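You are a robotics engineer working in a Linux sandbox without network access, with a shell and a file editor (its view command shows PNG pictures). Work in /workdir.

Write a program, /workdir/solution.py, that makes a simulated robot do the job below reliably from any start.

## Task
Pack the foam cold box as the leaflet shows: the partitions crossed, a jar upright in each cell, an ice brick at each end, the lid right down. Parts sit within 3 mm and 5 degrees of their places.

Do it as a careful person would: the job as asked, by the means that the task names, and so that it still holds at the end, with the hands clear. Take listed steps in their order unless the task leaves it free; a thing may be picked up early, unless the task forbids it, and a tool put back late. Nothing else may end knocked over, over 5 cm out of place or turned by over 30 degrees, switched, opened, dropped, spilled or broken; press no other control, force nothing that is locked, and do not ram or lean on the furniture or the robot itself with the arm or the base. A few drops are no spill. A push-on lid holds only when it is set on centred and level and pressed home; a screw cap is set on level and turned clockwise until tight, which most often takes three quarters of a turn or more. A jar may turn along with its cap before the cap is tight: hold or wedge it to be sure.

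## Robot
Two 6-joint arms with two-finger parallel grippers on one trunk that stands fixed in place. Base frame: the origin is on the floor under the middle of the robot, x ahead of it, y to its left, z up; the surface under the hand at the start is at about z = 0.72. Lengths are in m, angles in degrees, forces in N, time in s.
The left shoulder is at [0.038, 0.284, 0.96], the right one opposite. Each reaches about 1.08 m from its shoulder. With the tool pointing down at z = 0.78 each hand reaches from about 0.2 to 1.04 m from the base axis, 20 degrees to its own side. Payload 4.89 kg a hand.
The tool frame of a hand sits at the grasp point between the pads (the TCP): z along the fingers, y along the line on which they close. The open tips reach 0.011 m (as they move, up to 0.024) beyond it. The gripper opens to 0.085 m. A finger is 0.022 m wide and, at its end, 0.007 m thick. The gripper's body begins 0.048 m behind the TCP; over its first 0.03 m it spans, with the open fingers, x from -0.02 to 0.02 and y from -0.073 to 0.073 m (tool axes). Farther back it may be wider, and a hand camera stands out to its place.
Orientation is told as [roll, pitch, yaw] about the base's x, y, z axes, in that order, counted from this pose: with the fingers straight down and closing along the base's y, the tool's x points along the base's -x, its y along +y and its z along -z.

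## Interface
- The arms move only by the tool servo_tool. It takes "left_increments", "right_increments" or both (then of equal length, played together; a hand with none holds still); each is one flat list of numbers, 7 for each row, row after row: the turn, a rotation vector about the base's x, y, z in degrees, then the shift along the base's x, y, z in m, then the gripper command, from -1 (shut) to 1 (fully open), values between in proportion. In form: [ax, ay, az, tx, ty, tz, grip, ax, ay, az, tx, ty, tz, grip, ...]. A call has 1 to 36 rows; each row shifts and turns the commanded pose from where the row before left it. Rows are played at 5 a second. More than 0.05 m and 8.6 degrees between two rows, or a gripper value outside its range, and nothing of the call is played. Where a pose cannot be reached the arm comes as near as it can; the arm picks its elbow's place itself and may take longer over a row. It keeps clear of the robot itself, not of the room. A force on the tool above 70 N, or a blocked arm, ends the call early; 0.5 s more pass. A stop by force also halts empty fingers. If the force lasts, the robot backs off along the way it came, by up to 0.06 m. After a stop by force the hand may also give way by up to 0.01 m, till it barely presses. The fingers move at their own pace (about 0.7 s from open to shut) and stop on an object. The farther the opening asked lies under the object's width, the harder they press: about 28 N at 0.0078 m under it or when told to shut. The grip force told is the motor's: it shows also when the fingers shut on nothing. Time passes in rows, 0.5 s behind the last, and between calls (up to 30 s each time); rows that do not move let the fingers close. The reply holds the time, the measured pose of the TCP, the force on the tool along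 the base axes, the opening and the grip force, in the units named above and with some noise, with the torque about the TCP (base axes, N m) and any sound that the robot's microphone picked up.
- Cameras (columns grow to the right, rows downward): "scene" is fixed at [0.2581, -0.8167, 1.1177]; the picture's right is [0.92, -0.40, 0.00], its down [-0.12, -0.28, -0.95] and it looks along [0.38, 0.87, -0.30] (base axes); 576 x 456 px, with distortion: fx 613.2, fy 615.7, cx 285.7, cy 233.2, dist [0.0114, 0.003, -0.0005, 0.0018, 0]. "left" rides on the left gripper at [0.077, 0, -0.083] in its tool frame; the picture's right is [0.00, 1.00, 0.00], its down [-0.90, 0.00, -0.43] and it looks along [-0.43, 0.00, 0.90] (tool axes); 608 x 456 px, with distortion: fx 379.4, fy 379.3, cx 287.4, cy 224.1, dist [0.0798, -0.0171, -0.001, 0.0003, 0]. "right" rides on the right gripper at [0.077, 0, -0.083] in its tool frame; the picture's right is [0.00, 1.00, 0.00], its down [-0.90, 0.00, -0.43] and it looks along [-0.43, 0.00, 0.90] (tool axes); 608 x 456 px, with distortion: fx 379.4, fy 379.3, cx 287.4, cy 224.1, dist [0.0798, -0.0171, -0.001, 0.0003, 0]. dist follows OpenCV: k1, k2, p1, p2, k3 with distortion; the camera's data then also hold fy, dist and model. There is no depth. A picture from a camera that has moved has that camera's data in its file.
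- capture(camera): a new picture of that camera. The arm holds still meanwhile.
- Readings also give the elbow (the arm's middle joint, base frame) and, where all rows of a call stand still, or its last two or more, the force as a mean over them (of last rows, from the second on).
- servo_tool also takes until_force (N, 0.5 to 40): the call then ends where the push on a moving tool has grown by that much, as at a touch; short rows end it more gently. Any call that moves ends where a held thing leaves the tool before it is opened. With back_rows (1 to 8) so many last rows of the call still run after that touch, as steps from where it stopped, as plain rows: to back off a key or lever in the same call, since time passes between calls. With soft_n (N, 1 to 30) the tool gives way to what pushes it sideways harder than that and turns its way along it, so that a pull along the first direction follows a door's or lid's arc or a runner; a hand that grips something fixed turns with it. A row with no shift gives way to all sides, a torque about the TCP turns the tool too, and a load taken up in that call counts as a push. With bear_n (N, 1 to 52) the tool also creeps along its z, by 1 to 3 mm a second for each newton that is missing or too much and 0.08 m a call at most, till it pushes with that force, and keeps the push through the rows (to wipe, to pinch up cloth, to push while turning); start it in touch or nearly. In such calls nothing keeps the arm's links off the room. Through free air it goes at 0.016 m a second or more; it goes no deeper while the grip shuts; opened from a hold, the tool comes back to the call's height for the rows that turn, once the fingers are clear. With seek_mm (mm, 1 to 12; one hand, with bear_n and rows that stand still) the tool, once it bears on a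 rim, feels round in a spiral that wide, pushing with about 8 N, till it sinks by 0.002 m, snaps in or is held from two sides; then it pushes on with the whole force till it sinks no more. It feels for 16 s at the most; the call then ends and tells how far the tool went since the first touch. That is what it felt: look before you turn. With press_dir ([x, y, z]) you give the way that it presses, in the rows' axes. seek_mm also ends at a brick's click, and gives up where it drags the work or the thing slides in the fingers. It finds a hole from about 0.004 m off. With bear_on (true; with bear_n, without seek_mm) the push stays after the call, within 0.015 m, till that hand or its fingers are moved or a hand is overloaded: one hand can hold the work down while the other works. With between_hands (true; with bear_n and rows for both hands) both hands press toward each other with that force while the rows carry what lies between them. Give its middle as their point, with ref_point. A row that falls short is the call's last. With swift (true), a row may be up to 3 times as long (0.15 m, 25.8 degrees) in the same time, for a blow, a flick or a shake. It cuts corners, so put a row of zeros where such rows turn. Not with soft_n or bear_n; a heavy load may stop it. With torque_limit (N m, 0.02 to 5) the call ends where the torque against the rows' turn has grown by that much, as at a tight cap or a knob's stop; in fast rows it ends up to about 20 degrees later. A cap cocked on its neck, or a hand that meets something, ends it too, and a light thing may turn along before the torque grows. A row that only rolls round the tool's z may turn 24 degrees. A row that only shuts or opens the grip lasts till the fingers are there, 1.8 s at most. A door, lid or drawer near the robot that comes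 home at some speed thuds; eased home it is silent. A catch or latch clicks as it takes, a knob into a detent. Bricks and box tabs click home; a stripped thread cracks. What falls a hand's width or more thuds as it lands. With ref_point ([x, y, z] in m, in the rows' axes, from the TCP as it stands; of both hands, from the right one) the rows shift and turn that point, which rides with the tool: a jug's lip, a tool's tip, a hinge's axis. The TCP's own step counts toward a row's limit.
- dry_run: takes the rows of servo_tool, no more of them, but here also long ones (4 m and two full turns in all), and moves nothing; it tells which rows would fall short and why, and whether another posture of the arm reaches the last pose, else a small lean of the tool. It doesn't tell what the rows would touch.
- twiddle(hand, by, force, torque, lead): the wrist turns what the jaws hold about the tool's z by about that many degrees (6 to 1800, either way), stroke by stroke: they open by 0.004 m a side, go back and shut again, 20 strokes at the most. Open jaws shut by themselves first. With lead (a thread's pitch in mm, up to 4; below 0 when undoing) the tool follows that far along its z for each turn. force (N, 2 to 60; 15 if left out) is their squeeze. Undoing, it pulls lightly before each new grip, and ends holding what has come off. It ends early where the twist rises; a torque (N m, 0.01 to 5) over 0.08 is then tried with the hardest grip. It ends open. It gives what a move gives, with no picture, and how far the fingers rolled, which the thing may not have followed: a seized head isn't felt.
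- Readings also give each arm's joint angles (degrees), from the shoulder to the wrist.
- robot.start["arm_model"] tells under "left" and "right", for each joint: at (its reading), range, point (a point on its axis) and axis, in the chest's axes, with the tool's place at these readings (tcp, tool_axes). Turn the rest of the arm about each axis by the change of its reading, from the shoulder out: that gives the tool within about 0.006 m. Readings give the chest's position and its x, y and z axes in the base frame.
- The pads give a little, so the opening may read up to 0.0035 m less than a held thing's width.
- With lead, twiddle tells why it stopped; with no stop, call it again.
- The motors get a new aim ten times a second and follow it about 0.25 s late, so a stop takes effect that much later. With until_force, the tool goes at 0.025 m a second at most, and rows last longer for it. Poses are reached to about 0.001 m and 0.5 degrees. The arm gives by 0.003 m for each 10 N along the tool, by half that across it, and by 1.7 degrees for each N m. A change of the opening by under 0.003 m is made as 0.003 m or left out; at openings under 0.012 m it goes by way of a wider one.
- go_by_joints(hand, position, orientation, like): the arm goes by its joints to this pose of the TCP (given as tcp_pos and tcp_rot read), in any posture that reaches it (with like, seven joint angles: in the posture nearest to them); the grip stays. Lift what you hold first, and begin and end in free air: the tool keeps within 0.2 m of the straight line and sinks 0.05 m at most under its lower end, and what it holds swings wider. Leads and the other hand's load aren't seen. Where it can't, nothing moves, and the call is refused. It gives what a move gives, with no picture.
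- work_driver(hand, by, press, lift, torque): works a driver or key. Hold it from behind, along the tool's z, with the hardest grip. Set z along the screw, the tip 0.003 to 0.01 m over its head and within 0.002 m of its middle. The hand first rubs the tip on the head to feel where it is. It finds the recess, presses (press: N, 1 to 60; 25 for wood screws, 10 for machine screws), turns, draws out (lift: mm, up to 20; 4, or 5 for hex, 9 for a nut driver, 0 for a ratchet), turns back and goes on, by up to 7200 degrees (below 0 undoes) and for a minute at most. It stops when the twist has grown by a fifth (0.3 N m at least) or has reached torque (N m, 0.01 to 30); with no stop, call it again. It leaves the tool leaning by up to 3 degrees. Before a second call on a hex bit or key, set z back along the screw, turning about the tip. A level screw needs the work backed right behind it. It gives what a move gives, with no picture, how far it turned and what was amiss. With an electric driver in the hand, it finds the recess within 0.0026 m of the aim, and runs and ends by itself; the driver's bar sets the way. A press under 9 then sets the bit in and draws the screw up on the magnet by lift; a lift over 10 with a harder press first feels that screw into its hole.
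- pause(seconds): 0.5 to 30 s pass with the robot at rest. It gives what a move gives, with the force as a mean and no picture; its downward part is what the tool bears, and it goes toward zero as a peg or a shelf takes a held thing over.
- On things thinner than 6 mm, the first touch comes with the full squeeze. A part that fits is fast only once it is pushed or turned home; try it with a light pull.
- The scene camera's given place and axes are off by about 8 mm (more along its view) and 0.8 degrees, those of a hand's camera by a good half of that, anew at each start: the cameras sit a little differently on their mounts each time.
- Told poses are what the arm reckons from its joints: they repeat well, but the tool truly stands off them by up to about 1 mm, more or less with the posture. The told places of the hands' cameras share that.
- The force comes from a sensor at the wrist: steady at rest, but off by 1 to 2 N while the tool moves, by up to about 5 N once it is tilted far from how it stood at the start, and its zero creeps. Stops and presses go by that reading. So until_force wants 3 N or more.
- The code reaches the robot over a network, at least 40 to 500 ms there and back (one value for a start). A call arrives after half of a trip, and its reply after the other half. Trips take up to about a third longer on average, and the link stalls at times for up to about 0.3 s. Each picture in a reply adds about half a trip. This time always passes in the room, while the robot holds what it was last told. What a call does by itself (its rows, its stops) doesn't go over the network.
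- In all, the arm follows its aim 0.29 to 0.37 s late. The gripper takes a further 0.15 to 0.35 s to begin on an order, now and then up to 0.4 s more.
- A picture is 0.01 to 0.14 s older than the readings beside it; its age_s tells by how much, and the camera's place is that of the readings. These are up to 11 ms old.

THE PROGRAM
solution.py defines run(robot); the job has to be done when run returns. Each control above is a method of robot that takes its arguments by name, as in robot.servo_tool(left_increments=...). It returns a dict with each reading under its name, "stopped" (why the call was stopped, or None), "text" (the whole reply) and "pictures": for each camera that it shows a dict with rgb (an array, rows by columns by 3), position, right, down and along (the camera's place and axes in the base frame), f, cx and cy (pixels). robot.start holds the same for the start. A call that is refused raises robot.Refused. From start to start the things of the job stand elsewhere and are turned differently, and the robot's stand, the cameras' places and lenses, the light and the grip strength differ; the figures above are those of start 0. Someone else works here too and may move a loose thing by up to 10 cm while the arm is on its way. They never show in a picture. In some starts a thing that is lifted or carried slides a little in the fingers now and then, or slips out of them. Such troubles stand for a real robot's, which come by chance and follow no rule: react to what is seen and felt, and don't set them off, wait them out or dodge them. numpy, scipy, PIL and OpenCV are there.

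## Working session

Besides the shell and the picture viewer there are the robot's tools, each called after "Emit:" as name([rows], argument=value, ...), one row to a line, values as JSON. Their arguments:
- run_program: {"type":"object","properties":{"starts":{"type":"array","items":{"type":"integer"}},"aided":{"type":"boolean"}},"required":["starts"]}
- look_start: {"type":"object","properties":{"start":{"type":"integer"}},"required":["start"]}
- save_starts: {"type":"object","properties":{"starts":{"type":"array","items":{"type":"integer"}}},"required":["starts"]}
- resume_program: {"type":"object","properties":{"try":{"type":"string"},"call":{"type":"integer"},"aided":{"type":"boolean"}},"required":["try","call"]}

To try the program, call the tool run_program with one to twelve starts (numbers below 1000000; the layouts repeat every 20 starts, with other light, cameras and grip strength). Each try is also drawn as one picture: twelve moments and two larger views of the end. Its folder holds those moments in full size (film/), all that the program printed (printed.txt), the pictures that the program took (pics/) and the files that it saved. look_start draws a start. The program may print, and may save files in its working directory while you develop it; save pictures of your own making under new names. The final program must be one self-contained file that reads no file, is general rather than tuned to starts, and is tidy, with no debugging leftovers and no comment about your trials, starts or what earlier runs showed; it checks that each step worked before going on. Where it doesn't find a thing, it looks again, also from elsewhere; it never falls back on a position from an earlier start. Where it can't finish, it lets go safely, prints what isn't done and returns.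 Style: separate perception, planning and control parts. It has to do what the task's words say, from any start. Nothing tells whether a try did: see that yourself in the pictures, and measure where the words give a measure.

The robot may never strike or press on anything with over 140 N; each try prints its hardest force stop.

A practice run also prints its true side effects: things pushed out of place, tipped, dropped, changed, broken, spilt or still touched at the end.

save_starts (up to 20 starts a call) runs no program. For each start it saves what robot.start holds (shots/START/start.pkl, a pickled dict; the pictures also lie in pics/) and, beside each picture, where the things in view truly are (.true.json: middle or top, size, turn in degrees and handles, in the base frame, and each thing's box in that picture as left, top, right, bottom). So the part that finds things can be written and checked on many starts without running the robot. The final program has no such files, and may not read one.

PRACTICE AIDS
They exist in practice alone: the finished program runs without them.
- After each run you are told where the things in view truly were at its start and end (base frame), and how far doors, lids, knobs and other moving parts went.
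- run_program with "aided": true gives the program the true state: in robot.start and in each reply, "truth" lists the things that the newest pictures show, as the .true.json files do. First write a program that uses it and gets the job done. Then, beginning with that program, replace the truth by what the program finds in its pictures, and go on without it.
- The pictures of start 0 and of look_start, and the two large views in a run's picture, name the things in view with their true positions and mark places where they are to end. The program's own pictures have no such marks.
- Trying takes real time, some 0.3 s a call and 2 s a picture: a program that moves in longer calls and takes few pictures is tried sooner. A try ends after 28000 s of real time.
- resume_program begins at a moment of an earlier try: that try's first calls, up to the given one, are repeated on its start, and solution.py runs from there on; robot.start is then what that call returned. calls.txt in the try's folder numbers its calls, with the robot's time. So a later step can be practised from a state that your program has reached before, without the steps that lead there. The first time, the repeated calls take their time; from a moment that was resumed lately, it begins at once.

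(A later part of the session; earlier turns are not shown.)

View /workdir/tmp/all_scene.png

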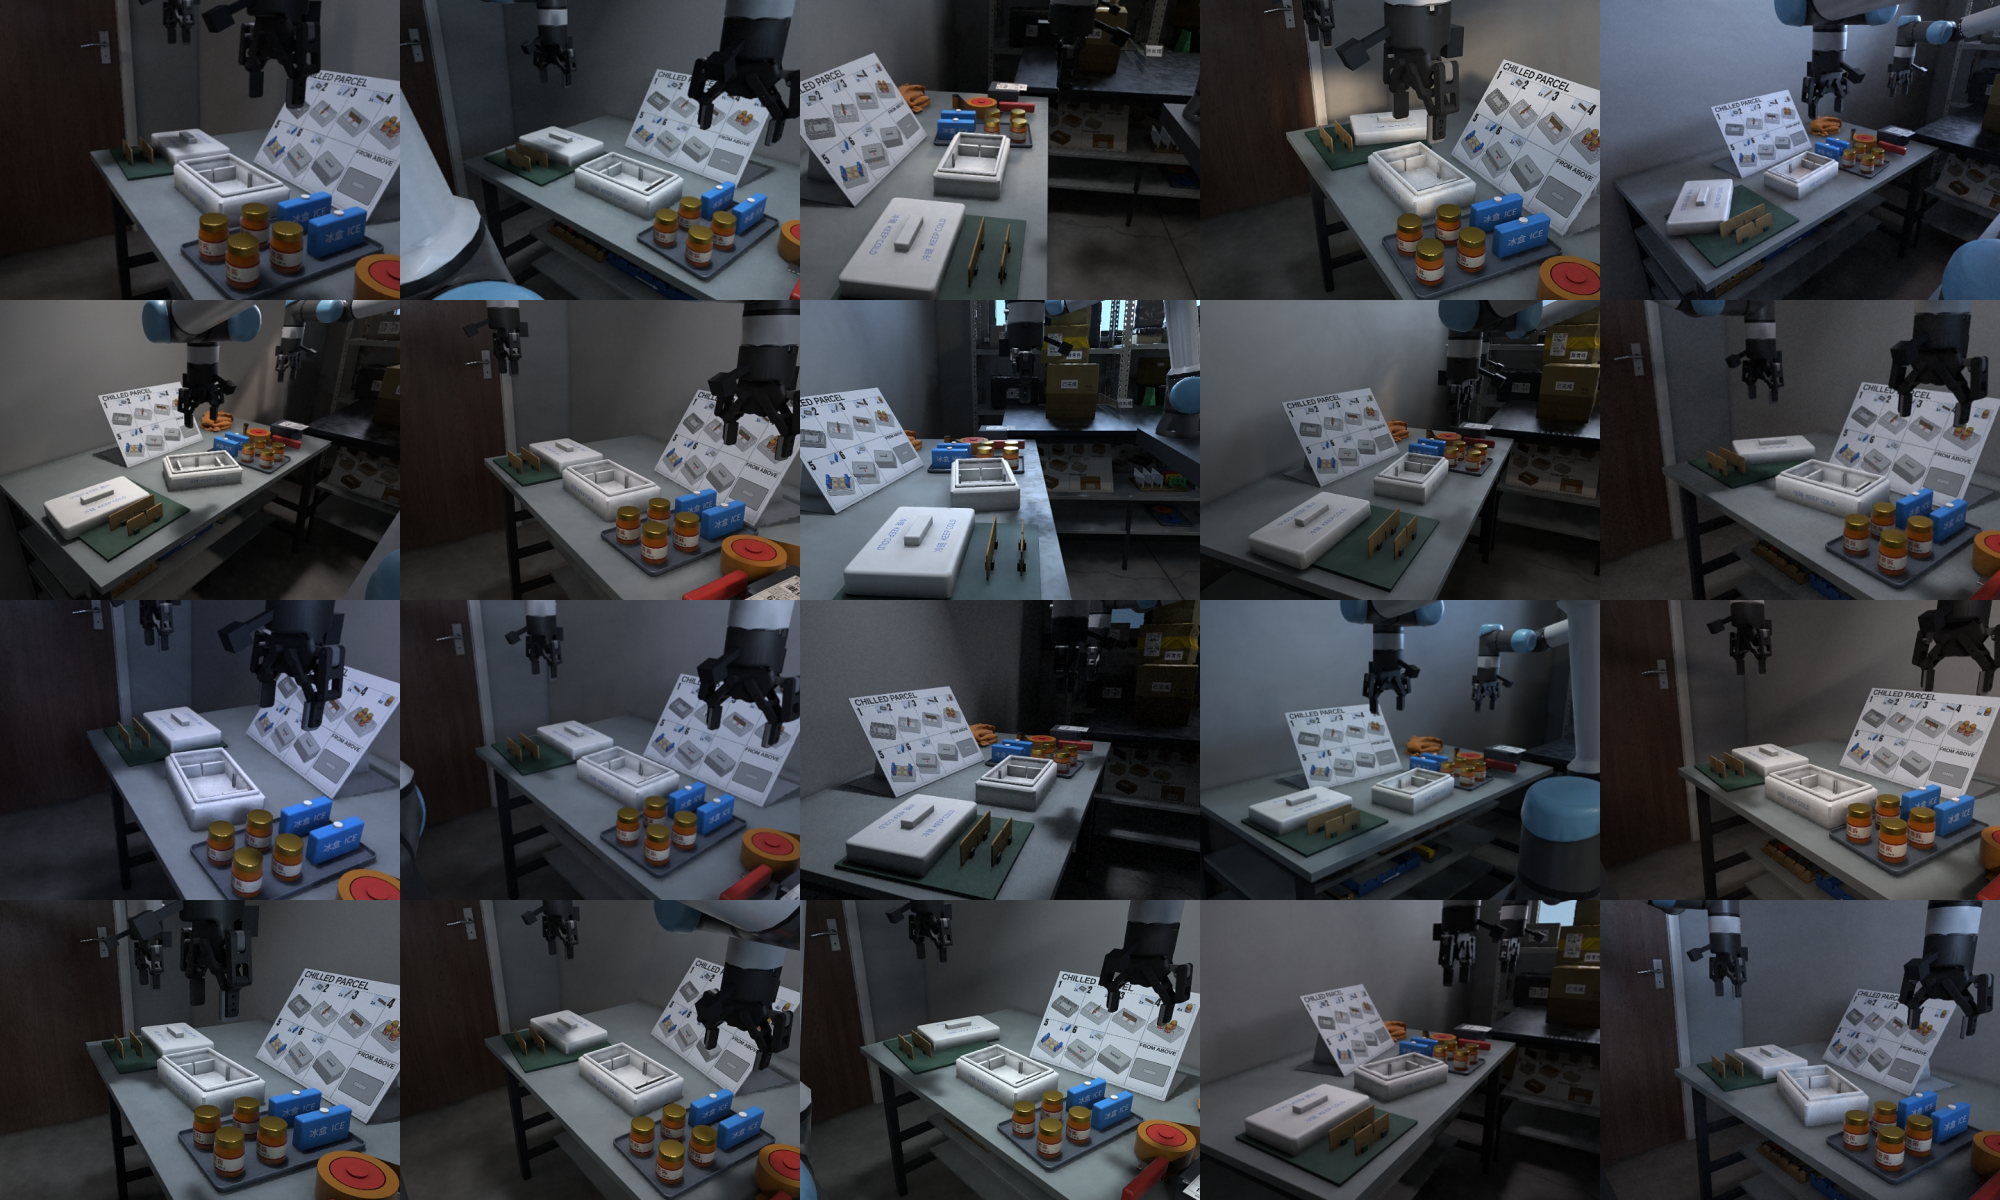

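View /workdir/tmp/all_left.png

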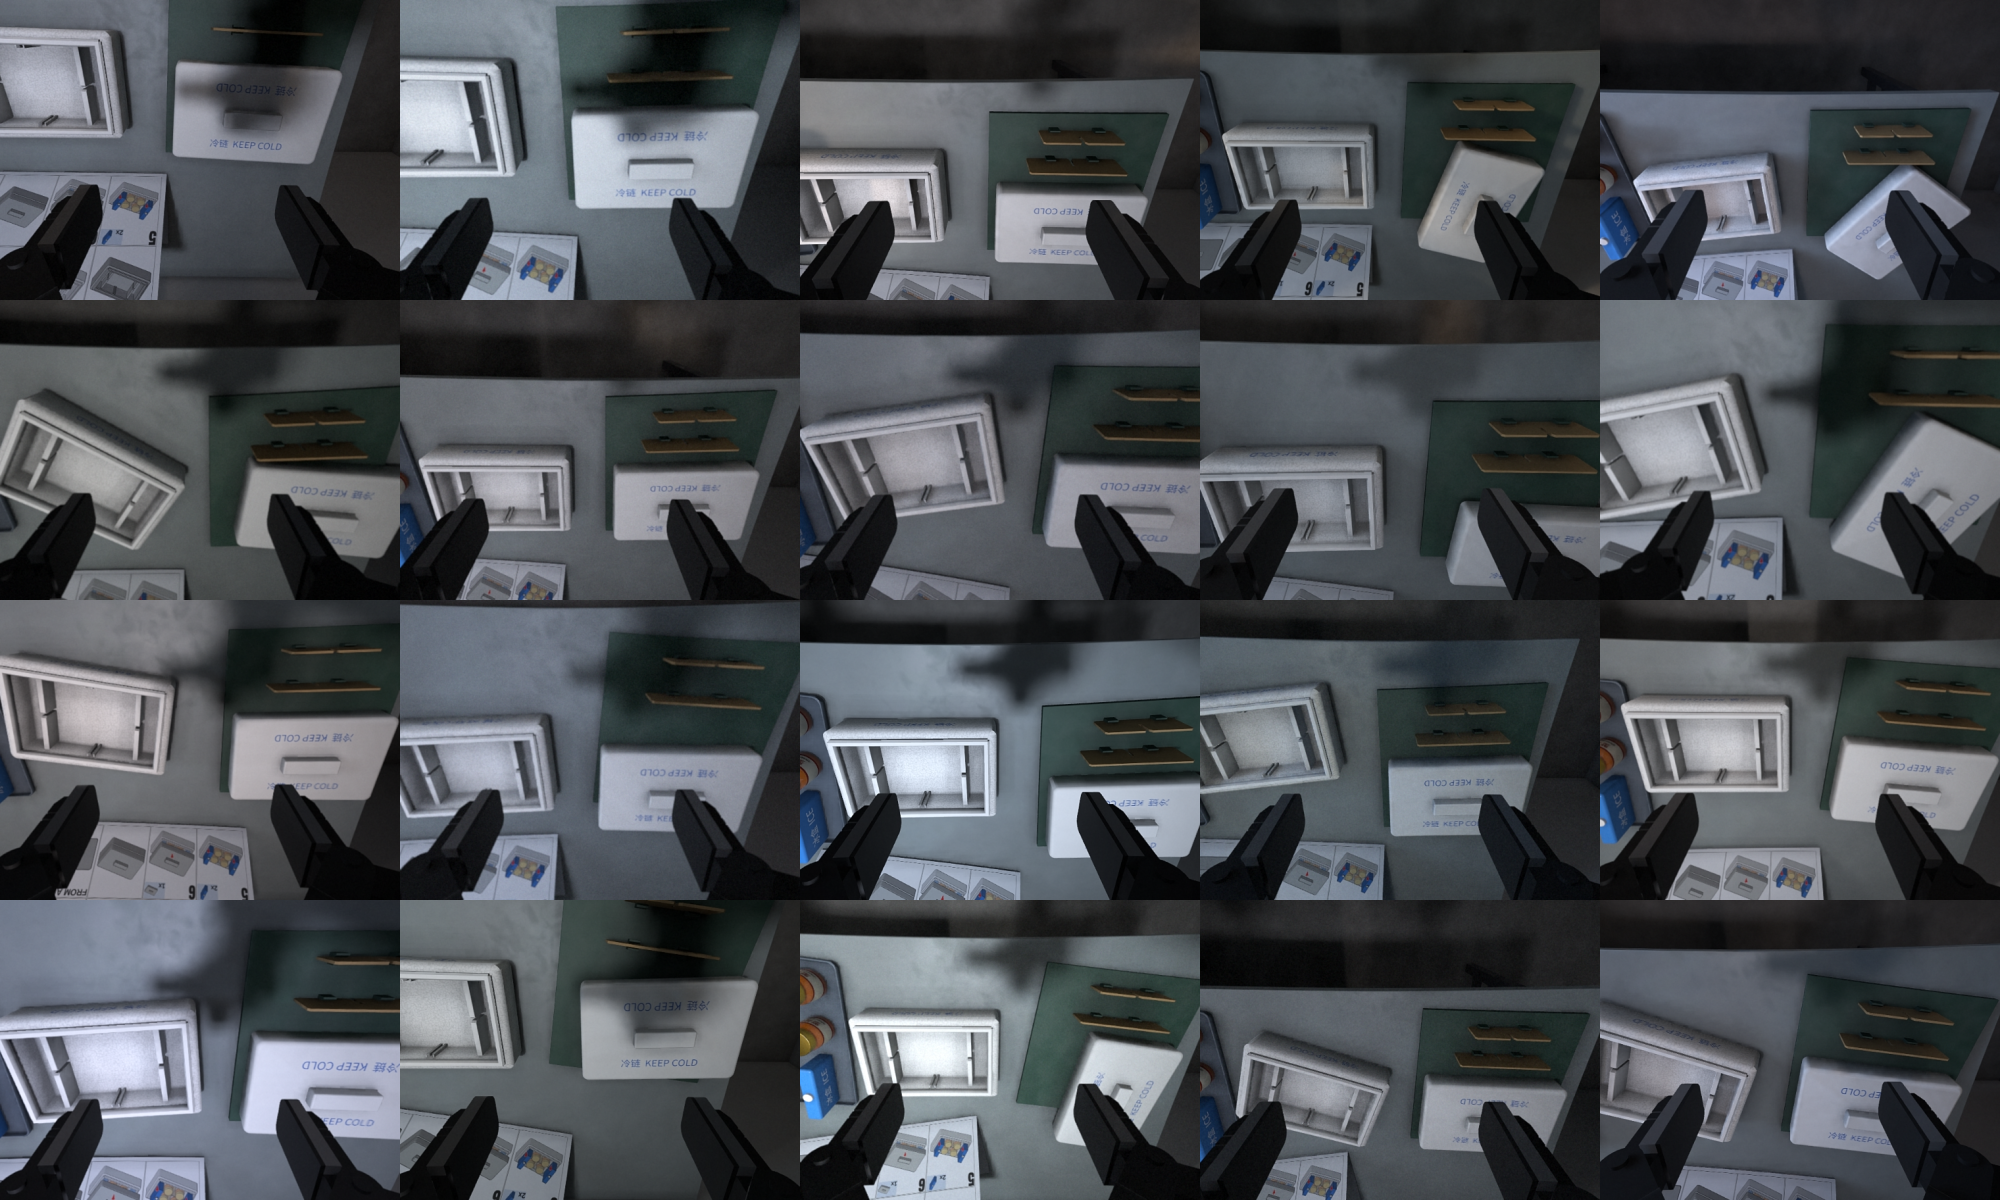

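View /workdir/tmp/all_right.png

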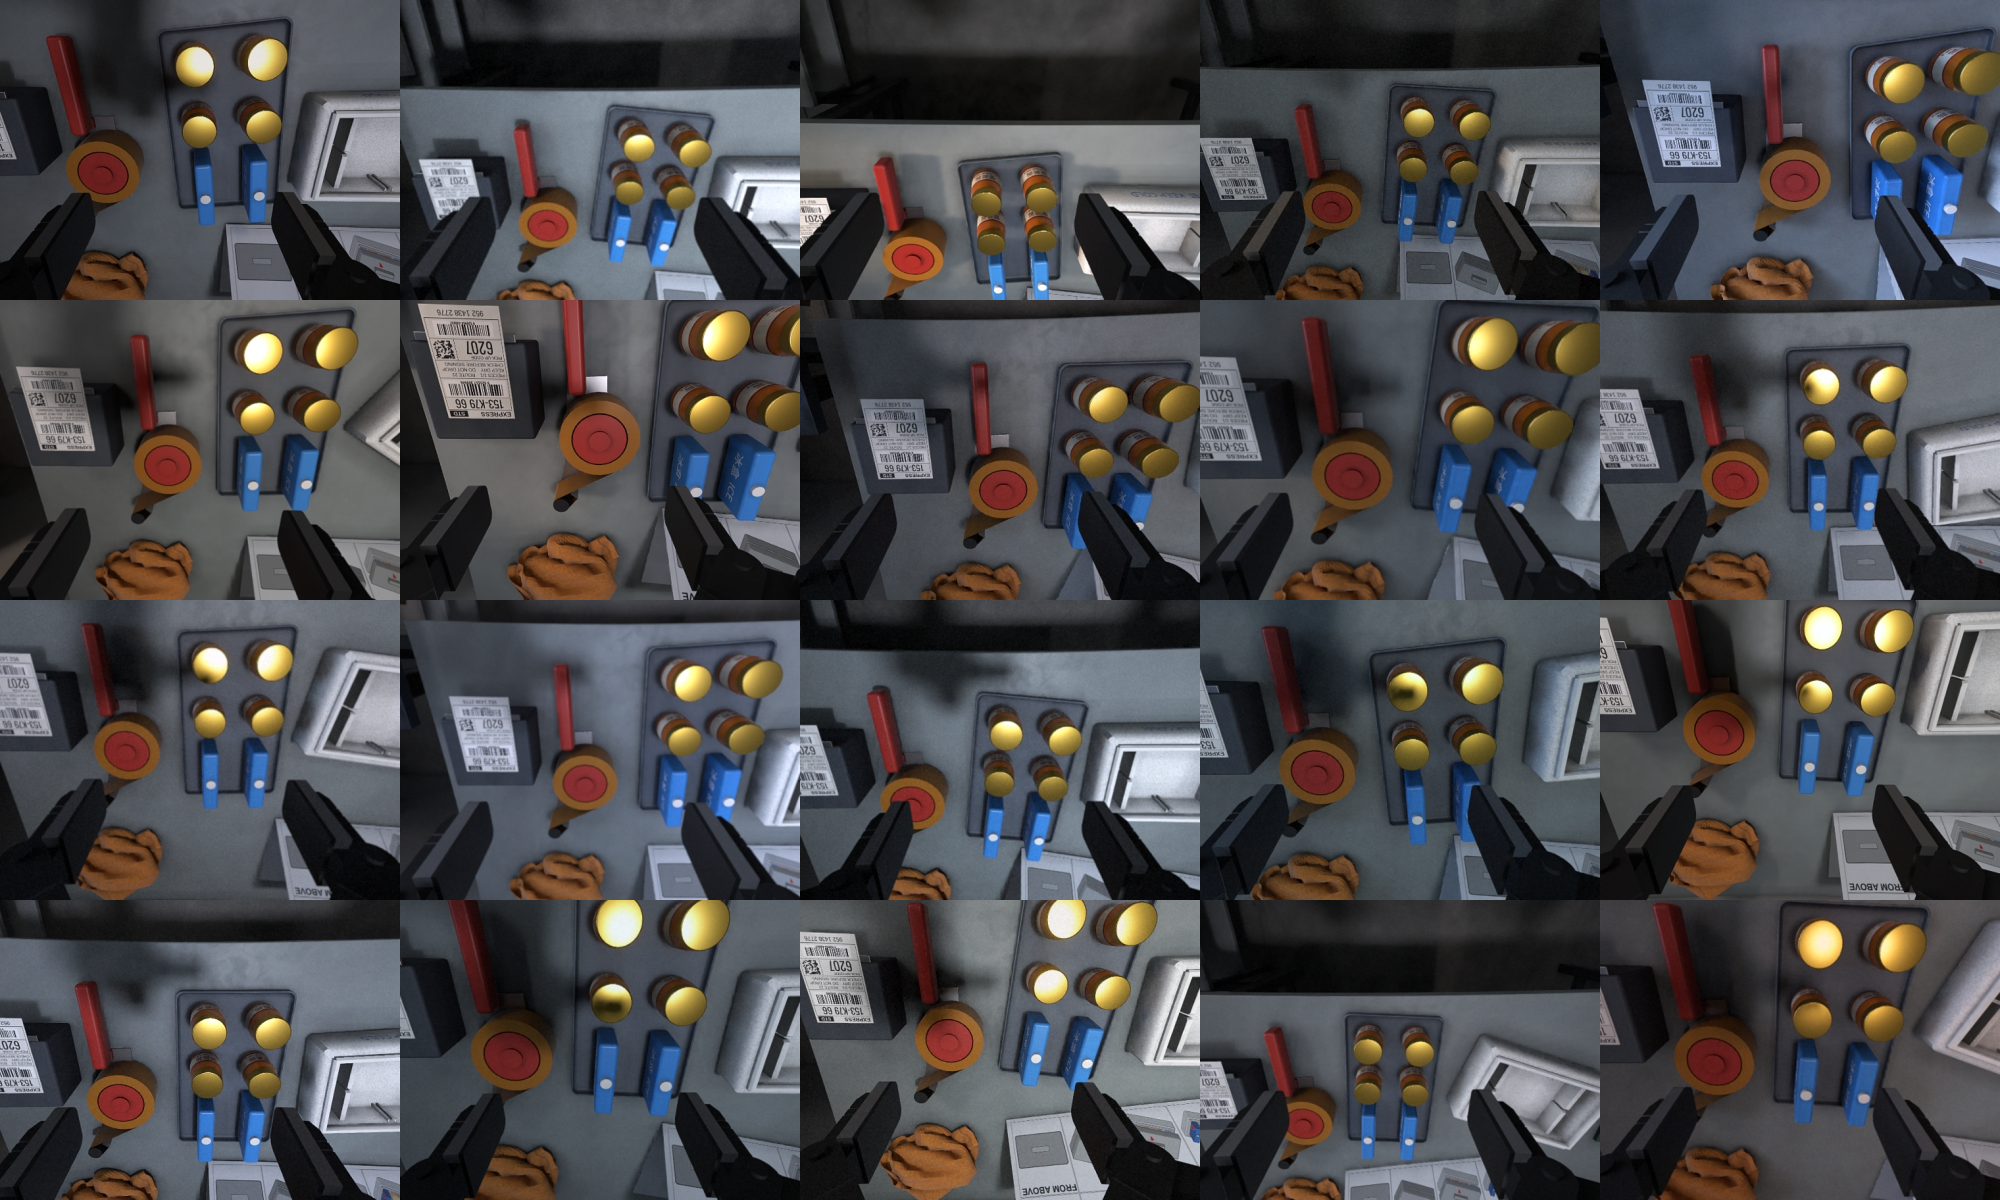

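```bash
cd /workdir; cat > lib0.py <<'E'
import numpy as np, pickle
from scipy.spatial.transform import Rotation as Rot
R0=np.diag([-1.,1,-1])
def rot_of(rpy): return Rot.from_euler('xyz',rpy,degrees=True).as_matrix()@R0
class Arm:
    def __init__(s,robot,side):
        s.r=robot; s.side=side; s.last=robot.start
        s.p=np.array(robot.start[side+'_tcp_pos'],float); s.R=rot_of(robot.start[side+'_tcp_rot']); s.g=1.0
    def rows(s,p,R,g,step=0.04,astep=8.0):
        d=np.array(p)-s.p; rv=Rot.from_matrix(R@s.R.T).as_rotvec(degrees=True)
        n=int(max(1,np.ceil(np.linalg.norm(d)/step),np.ceil(np.linalg.norm(rv)/astep)))
        return [list(rv/n)+list(d/n)+[g] for _ in range(n)]
    def go(s,p=None,rpy=None,g=None,step=0.04,hold=0,**kw):
        p=s.p if p is None else np.array(p,float); R=s.R if rpy is None else rot_of(rpy); g=s.g if g is None else g
        rows=s.rows(p,R,g,step)+[[0]*6+[g]]*hold
        for i in range(0,len(rows),36):
            o=s.r.servo_tool(**{s.side+'_increments':[float(v) for r in rows[i:i+36] for v in r]},**kw)
            if o['stopped']: break
        s.last=o; s.g=g
        s.p=p; s.R=R
        if o['stopped']:
            s.p=np.array(o[s.side+'_tcp_pos'],float); s.R=rot_of(o[s.side+'_tcp_rot'])
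        print(s.side,'t',o['t'],'goal',np.round(p,4),'at',o[s.side+'_tcp_pos'],o[s.side+'_tcp_rot'],'F',o[s.side+'_ft_force'],'T',o[s.side+'_ft_torque'],'w',o[s.side+'_gripper_width'],o[s.side+'_gripper_force'],o['stopped'],list(o.get('pictures',{})))
        return o
    def snap(s,name,cam=None):
        o=s.r.capture(camera=cam or s.side)
        pickle.dump(o,open(name+'.pkl','wb'))
        return o
def find(truth,name):
    return [t for t in truth if t['name']==name]
E
cat > ex1.py <<'E'
def run(robot):
    print(robot.start.keys())
    T=robot.start['truth']; print(type(T), T if isinstance(T,dict) else T[:2])
    L=Arm(robot,'left'); R=Arm(robot,'right')
    R.go([0.5,-0.4,1.05],[0,0,0])
    o=L.go([0.72,0.03,1.05],[0,-30,0]); print(o['text']); print(o.keys())
    o=L.snap('leaf1'); print(o['text']); print(o.keys())
    L.go([0.80,0.05,1.0],[0,-30,0]); L.snap('leaf2')
    L.go([0.80,-0.12,1.0],[0,-30,0]); L.snap('leaf3')
    L.go([0.66,-0.045,0.92],[0,0,0]); L.snap('box1')
    L.go([0.70,-0.045,0.90],[0,25,0]); L.snap('box2')
    L.go([0.66,-0.045,0.86],[0,0,0]); L.snap('box3')
    L.go([0.66,-0.045,0.86],[0,0,90]); L.snap('box4')
    L.go([0.66,-0.045,0.86],[0,0,-90]); L.snap('box5')
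    L.go([0.6,0.1,0.95],[0,0,0])
    L.go([0.52,0.30,0.86],[0,0,0]); L.snap('part1')
    L.go([0.46,0.30,0.80],[0,-30,0]); L.snap('part2')
    L.go([0.55,0.30,0.88],[0,0,90]); L.snap('part3')
    L.go([0.66,0.30,0.90],[0,0,0]); L.snap('lid1')
    R.go([0.55,-0.29,0.90],[0,0,0]); R.snap('jar1')
    R.go([0.70,-0.29,0.90],[0,0,0]); R.snap('brick1')
    R.go([0.72,-0.28,0.90],[0,0,90]); R.snap('brick2')
E
cat lib0.py ex1.py > solution.py
```

```text
(no output)
```

Emit:
run_program(starts=[0], aided=true)

```text
start 0: the program ran to its end; ended at 45 s after 32 calls; force stops 0; side effects: none; picture: runs/002_start0/film.png
truly, at the start (base frame, m): foam cold box middle [0.659, -0.045, 0.755], turned -90.0 degrees; short partition middle [0.528, 0.301, 0.754], turned -93.0 degrees; long partition middle [0.58, 0.298, 0.754], turned -93.0 degrees; crab roe jar middle [0.607, -0.247, 0.76], turned -85.0 degrees; crab roe jar middle [0.614, -0.331, 0.76], turned -85.0 degrees; crab roe jar middle [0.525, -0.254, 0.76], turned -85.0 degrees; crab roe jar middle [0.532, -0.338, 0.76], turned -85.0 degrees; blue ice brick middle [0.717, -0.24, 0.759], turned -85.0 degrees; blue ice brick middle [0.723, -0.32, 0.759], turned -85.0 degrees; foam lid middle [0.706, 0.29, 0.759], turned -93.0 degrees; jar tray middle [0.635, -0.287, 0.727], turned -85.0 degrees; red tape gun middle [0.654, -0.486, 0.749], turned 2.0 degrees; new waybill label middle [0.595, -0.615, 0.795], turned -90.0 degrees; partition rack middle [0.648, 0.293, 0.732], turned -93.0 degrees; label feeder middle [0.621, -0.615, 0.757], turned -90.0 degrees
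truly, at the end (base frame, m): foam cold box middle [0.659, -0.045, 0.755], turned -90.0 degrees; short partition middle [0.528, 0.301, 0.754], turned -93.0 degrees; long partition middle [0.58, 0.298, 0.754], turned -93.0 degrees; crab roe jar middle [0.607, -0.247, 0.76], turned -85.0 degrees; crab roe jar middle [0.614, -0.331, 0.76], turned -85.0 degrees; crab roe jar middle [0.525, -0.254, 0.76], turned -85.0 degrees; crab roe jar middle [0.532, -0.338, 0.76], turned -85.0 degrees; blue ice brick middle [0.717, -0.24, 0.759], turned -85.0 degrees; blue ice brick middle [0.723, -0.32, 0.759], turned -85.0 degrees; foam lid middle [0.706, 0.29, 0.759], turned -93.0 degrees; partition rack middle [0.648, 0.293, 0.732], turned -93.0 degrees; jar tray middle [0.635, -0.287, 0.727], turned -85.0 degrees; red tape gun middle [0.654, -0.486, 0.749], turned 2.0 degrees; cold box leaflet middle [0.932, -0.067, 0.853], turned -91.0 degrees
ngles', 'left_elbow', 'right_tcp_pos', 'right_tcp_rot', 'right_ft_force', 'right_ft_torque', 'right_gripper_width', 'right_gripper_force', 'right_joint angles', 'right_elbow', "left joints allow a turn about the tool's z of", 'chest position', 'chest axes', 'truth', 'pictures'])
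taken
dict_keys(['stopped', 'text', 'taken', 'truth', 'pictures'])
left t 5.0 goal [0.8  0.05 1.  ] at [0.8, 0.0502, 1.0004] [-0.3, -29.9, 0.1] F [0.1, 0.4, 0.4] T [-0.06, 0.0, -0.03] w 0.0852 0.1 None []
left t 7.1 goal [ 0.8  -0.12  1.  ] at [0.8005, -0.1201, 0.9999] [-0.1, -29.9, 0.1] F [0.5, 0.9, 0.0] T [-0.11, 0.03, -0.07] w 0.0852 0.0 None []
left t 9.2 goal [ 0.66  -0.045  0.92 ] at [0.6598, -0.0449, 0.9203] [-0.3, -0.2, 0.0] F [0.4, 0.1, 0.0] T [0.0, 0.05, 0.02] w 0.0852 0.1 None []
left t 11.3 goal [ 0.7   -0.045  0.9  ] at [0.7, -0.0447, 0.9007] [0.0, 24.7, -0.1] F [-0.4, 0.3, 0.3] T [-0.03, -0.04, 0.04] w 0.0852 0.2 None []
left t 13.3 goal [ 0.66  -0.045  0.86 ] at [0.6596, -0.045, 0.8601] [-0.2, 0.2, -0.1] F [0.4, 0.5, 0.2] T [-0.06, 0.04, 0.0] w 0.0852 0.0 None []
left t 16.9 goal [ 0.66  -0.045  0.86 ] at [0.6595, -0.0452, 0.8603] [0.0, 0.1, 90.1] F [0.5, 0.3, 0.3] T [-0.02, 0.05, 0.02] w 0.0852 0.1 None []
left t 22.6 goal [ 0.66  -0.045  0.86 ] at [0.6605, -0.045, 0.8605] [-0.3, 0.0, -90.1] F [0.4, 0.2, 0.3] T [-0.02, 0.04, 0.02] w 0.0852 0.1 None []
left t 26.1 goal [0.6  0.1  0.95] at [0.5995, 0.1004, 0.9499] [0.1, -0.3, 0.1] F [0.0, 0.2, -0.5] T [0.0, -0.03, 0.02] w 0.0852 0.1 None []
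left t 28.2 goal [0.52 0.3  0.86] at [0.5202, 0.3003, 0.8604] [-0.1, 0.1, -0.1] F [0.3, 0.1, 0.0] T [0.0, 0.02, 0.03] w 0.0852 0.0 None []
left t 30.2 goal [0.46 0.3  0.8 ] at [0.4602, 0.2999, 0.801] [0.2, -29.9, -0.2] F [0.9, 0.6, 0.2] T [-0.08, 0.1, -0.02] w 0.0852 0.0 None []
left t 33.8 goal [0.55 0.3  0.88] at [0.5502, 0.2999, 0.8806] [0.0, 0.1, 89.9] F [0.1, 0.2, -0.3] T [-0.03, 0.01, 0.0] w 0.0852 0.1 None []
left t 37.3 goal [0.66 0.3  0.9 ] at [0.6604, 0.2999, 0.9006] [-0.1, 0.3, -0.2] F [0.1, 0.5, -0.2] T [-0.08, 0.02, 0.01] w 0.0852 0.1 None []
right t 39.4 goal [ 0.55 -0.29  0.9 ] at [0.5499, -0.2899, 0.9] [-0.1, 0.2, 0.0] F [-0.5, 0.0, -0.1] T [0.01, -0.07, 0.0] w 0.0852 0.1 None []
right t 41.4 goal [ 0.7  -0.29  0.9 ] at [0.7002, -0.29, 0.9003] [0.0, 0.2, 0.0] F [-0.5, 0.2, 0.0] T [-0.03, -0.07, 0.01] w 0.0852 0.0 None []
right t 45.0 goal [ 0.72 -0.28  0.9 ] at [0.7203, -0.2803, 0.8997] [0.2, 0.1, 90.0] F [-0.3, 0.0, -0.1] T [-0.01, -0.05, 0.0] w 0.0852 0.0 None []
```

```bash
cd /workdir; ls -R runs/002_start0 | head -100; head -c 5000 runs/002_start0/printed.txt; cat runs/002_start0/calls.txt | head
```

```text
runs/002_start0:
box1.pkl
box2.pkl
box3.pkl
box4.pkl
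box5.pkl
brick1.pkl
brick2.pkl
calls.txt
film
film.png
jar1.pkl
leaf1.pkl
leaf2.pkl
leaf3.pkl
lid1.pkl
part1.pkl
part2.pkl
part3.pkl
pics
printed.txt
solution.py

runs/002_start0/film:
00_0s.png
01_5s.png
02_11s.png
03_11s.png
04_17s.png
05_23s.png
06_28s.png
07_34s.png
08_39s.png
09_39s.png
10_45s.png
11_45s.png

runs/002_start0/pics:
000_left.json
000_left.png
000_right.json
000_right.png
000_scene.json
000_scene.png
003_left.json
003_left.png
005_left.json
005_left.png
008_left.json
008_left.png
010_left.json
010_left.png
013_left.json
013_left.png
015_left.json
015_left.png
018_left.json
018_left.png
021_left.json
021_left.png
025_left.json
025_left.png
027_left.json
027_left.png
030_left.json
030_left.png
032_left.json
032_left.png
035_right.json
035_right.png
037_right.json
037_right.png
040_right.json
040_right.png
dict_keys(['stopped', 'text', 't', 'left_tcp_pos', 'left_tcp_rot', 'left_ft_force', 'left_ft_torque', 'left_gripper_width', 'left_gripper_force', 'left_joint angles', 'left_elbow', 'right_tcp_pos', 'right_tcp_rot', 'right_ft_force', 'right_ft_torque', 'right_gripper_width', 'right_gripper_force', 'right_joint angles', 'right_elbow', 'chest position', 'chest axes', 'truth', 'pictures', 'arm_model'])
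<class 'list'> [{'name': 'foam cold box', 'centre': [0.659, -0.045, 0.755], 'size': [0.25, 0.16, 0.07], 'yaw': -90.0, 'tilt': 0, 'foot_top_z': [0.72, 0.79]}, {'name': 'short partition', 'centre': [0.528, 0.301, 0.754], 'size': [0.118, 0.003, 0.05], 'yaw': -93.0, 'tilt': 0, 'foot_top_z': [0.729, 0.779]}]
right t 1.4 goal [ 0.5  -0.4   1.05] at [0.4998, -0.4002, 1.0498] [0.1, -0.1, 0.0] F [0.0, 0.1, -0.4] T [-0.02, 0.02, 0.01] w 0.0852 0.1 None []
left t 3.2 goal [0.72 0.03 1.05] at [0.7201, 0.0298, 1.0503] [-0.1, -29.8, 0.1] F [0.0, 0.3, -0.2] T [-0.06, -0.05, -0.02] w 0.0852 0.1 None []
t: 3.2
left_tcp_pos: [0.7201, 0.0298, 1.0503]
left_tcp_rot: [-0.1, -29.8, 0.1]
left_ft_force: [0.0, 0.3, -0.2]
left_ft_torque: [-0.06, -0.05, -0.02]
left_gripper_width: 0.0852
left_gripper_force: 0.1
left_joint angles: [24.2, 26.8, 0.0, 81.8, 136.3, 101.7, 21.4]
left_elbow: [0.2319, 0.3349, 1.3391]
right_tcp_pos: [0.5001, -0.4, 1.0498]
right_tcp_rot: [0.0, 0.0, 0.0]
right_ft_force: [0.2, 0.5, -0.3]
right_ft_torque: [-0.08, 0.04, 0.0]
right_gripper_width: 0.0852
right_gripper_force: 0.1
right_joint angles: [-15.1, -8.4, 0.0, 111.4, 103.0, 90.0, -15.1]
right_elbow: [0.0022, -0.3969, 1.3799]
left joints allow a turn about the tool's z of: [190.0, -150.0]
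chest position: [0.0, 0.0001, 0.9598]
chest axes: [[1.0, -0.0001, 0.0], [0.0001, 1.0, 0.0], [0.0, 0.0, 1.0]]
dict_keys(['stopped', 'text', 't', 'left_tcp_pos', 'left_tcp_rot', 'left_ft_force', 'left_ft_torque', 'left_gripper_width', 'left_gripper_force', 'left_joint angles', 'left_elbow', 'right_tcp_pos', 'right_tcp_rot', 'right_ft_force', 'right_ft_torque', 'right_gripper_width', 'right_gripper_force', 'right_joint angles', 'right_elbow', "left joints allow a turn about the tool's z of", 'chest position', 'chest axes', 'truth', 'pictures'])
taken
dict_keys(['stopped', 'text', 'taken', 'truth', 'pictures'])
left t 5.0 goal [0.8  0.05 1.  ] at [0.8, 0.0502, 1.0004] [-0.3, -29.9, 0.1] F [0.1, 0.4, 0.4] T [-0.06, 0.0, -0.03] w 0.0852 0.1 None []
left t 7.1 goal [ 0.8  -0.12  1.  ] at [0.8005, -0.1201, 0.9999] [-0.1, -29.9, 0.1] F [0.5, 0.9, 0.0] T [-0.11, 0.03, -0.07] w 0.0852 0.0 None []
left t 9.2 goal [ 0.66  -0.045  0.92 ] at [0.6598, -0.0449, 0.9203] [-0.3, -0.2, 0.0] F [0.4, 0.1, 0.0] T [0.0, 0.05, 0.02] w 0.0852 0.1 None []
left t 11.3 goal [ 0.7   -0.045  0.9  ] at [0.7, -0.0447, 0.9007] [0.0, 24.7, -0.1] F [-0.4, 0.3, 0.3] T [-0.03, -0.04, 0.04] w 0.0852 0.2 None []
left t 13.3 goal [ 0.66  -0.045  0.86 ] at [0.6596, -0.045, 0.8601] [-0.2, 0.2, -0.1] F [0.4, 0.5, 0.2] T [-0.06, 0.04, 0.0] w 0.0852 0.0 None []
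left t 16.9 goal [ 0.66  -0.045  0.86 ] at [0.6595, -0.0452, 0.8603] [0.0, 0.1, 90.1] F [0.5, 0.3, 0.3] T [-0.02, 0.05, 0.02] w 0.0852 0.1 None []
left t 22.6 goal [ 0.66  -0.045  0.86 ] at [0.6605, -0.045, 0.8605] [-0.3, 0.0, -90.1] F [0.4, 0.2, 0.3] T [-0.02, 0.04, 0.02] w 0.0852 0.1 None []
left t 26.1 goal [0.6  0.1  0.95] at [0.5995, 0.1004, 0.9499] [0.1, -0.3, 0.1] F [0.0, 0.2, -0.5] T [0.0, -0.03, 0.02] w 0.0852 0.1 None []
left t 28.2 goal [0.52 0.3  0.86] at [0.5202, 0.3003, 0.8604] [-0.1, 0.1, -0.1] F [0.3, 0.1, 0.0] T [0.0, 0.02, 0.03] w 0.0852 0.0 None []
left t 30.2 goal [0.46 0.3  0.8 ] at [0.4602, 0.2999, 0.801] [0.2, -29.9, -0.2] F [0.9, 0.6, 0.2] T [-0.08, 0.1, -0.02] w 0.0852 0.0 None []
left t 33.8 goal [0.55 0.3  0.88] at [0.5502, 0.2999, 0.8806] [0.0, 0.1, 89.9] F [0.1, 0.2, -0.3] T [-0.03, 0.01, 0.0] w 0.0852 0.1 None []
left t 37.3 goal [0.66 0.3  0.9 ] at [0.6604, 0.2999, 0.9006] [-0.1, 0.3, -0.2] F [0.1, 0.5, -0.2] T [-0.08, 0.02, 0.01] w 0.0852 0.1 None []
right t 39.4 goal [ 0.55 -0.29  0.9 ] at [0.5499, -0.2899, 0.9] [-0.1, 0.2, 0.0] F [-0.5, 0.0, -0.1] T [0.01, -0.07, 0.0] w 0.0852 0.1 None []
right t 41.4 goal [ 0.7  -0.29  0.9 ] at [0.7002, -0.29, 0.9003] [0.0, 0.2, 0.0] F [-0.5, 0.2, 0.0] T [-0.03, -0.07, 0.01] w 0.0852 0.0 None []
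right t 45.0 goal [ 0.72 -0.28  0.9 ] at [0.7203, -0.2803, 0.8997] [0.2, 0.1, 90.0] F [-0.3, 0.0, -0.1] T [-0.01, -0.05, 0.0] w 0.0852 0.0 None []
1 1.4 s servo_tool
2 3.2 s servo_tool
3 3.4 s capture
4 5.0 s servo_tool
5 5.2 s capture
6 7.1 s servo_tool
7 7.3 s capture
8 9.2 s servo_tool
9 9.5 s capture
10 11.3 s servo_tool
```

View /workdir/runs/002_start0/film.png

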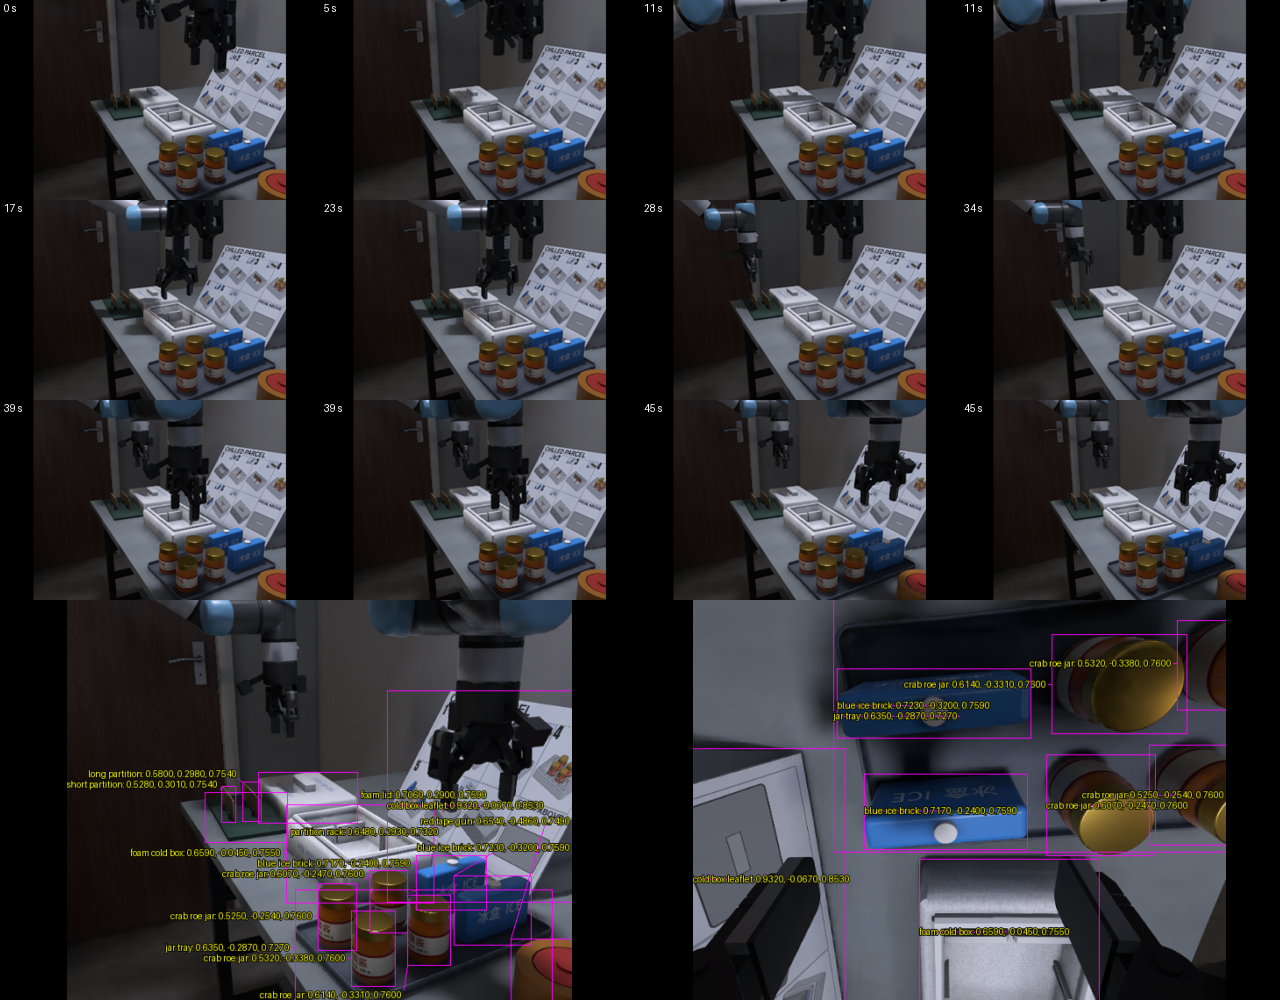

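```bash
cd /workdir; cat > view.py <<'E'
import cv2,numpy as np,pickle,sys
def load(f):
    o=pickle.load(open(f,'rb')); p=o['pictures'] if 'pictures' in o else {'a':o}; return list(p.values())[0]
def bright(im,g=0.7):
    im=im.astype(np.float32); im/=max(np.percentile(im,99.5),1); return (np.clip(im,0,1)**g*255).astype(np.uint8)
def sheet(out,files,cols=2,scale=1.5,rot=False):
    ims=[]
    for f in files:
        im=cv2.imread(f) if f.endswith('png') else load(f)['rgb'][:,:,::-1]
        im=bright(im)
        if rot: im=im[::-1,::-1]
        im=cv2.resize(im,(int(608*scale),int(456*scale)),interpolation=cv2.INTER_CUBIC)
        cv2.putText(im,f.split('/')[-1],(5,15),0,0.5,(0,255,255),1)
        ims.append(im)
    while len(ims)%cols: ims.append(ims[0]*0)
    cv2.imwrite(out,np.vstack([np.hstack(ims[i:i+cols]) for i in range(0,len(ims),cols)]))
if __name__=='__main__':
    sheet(sys.argv[1],sys.argv[4:],int(sys.argv[2]),float(sys.argv[3]))
E
python3 -c "
from view import *
d='runs/002_start0/'
sheet('tmp/a.png',[d+f'leaf{i}.pkl' for i in (1,2,3)],2,1.6,True)
sheet('tmp/b.png',[d+f'box{i}.pkl' for i in (1,2,3,4)],2,1.6)
sheet('tmp/c.png',[d+f'{i}.pkl' for i in ('part1','part2','part3','lid1')],2,1.6)
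sheet('tmp/d.png',[d+f'{i}.pkl' for i in ('box5','jar1','brick1','brick2')],2,1.6)
"
```

```text
(no output)
```

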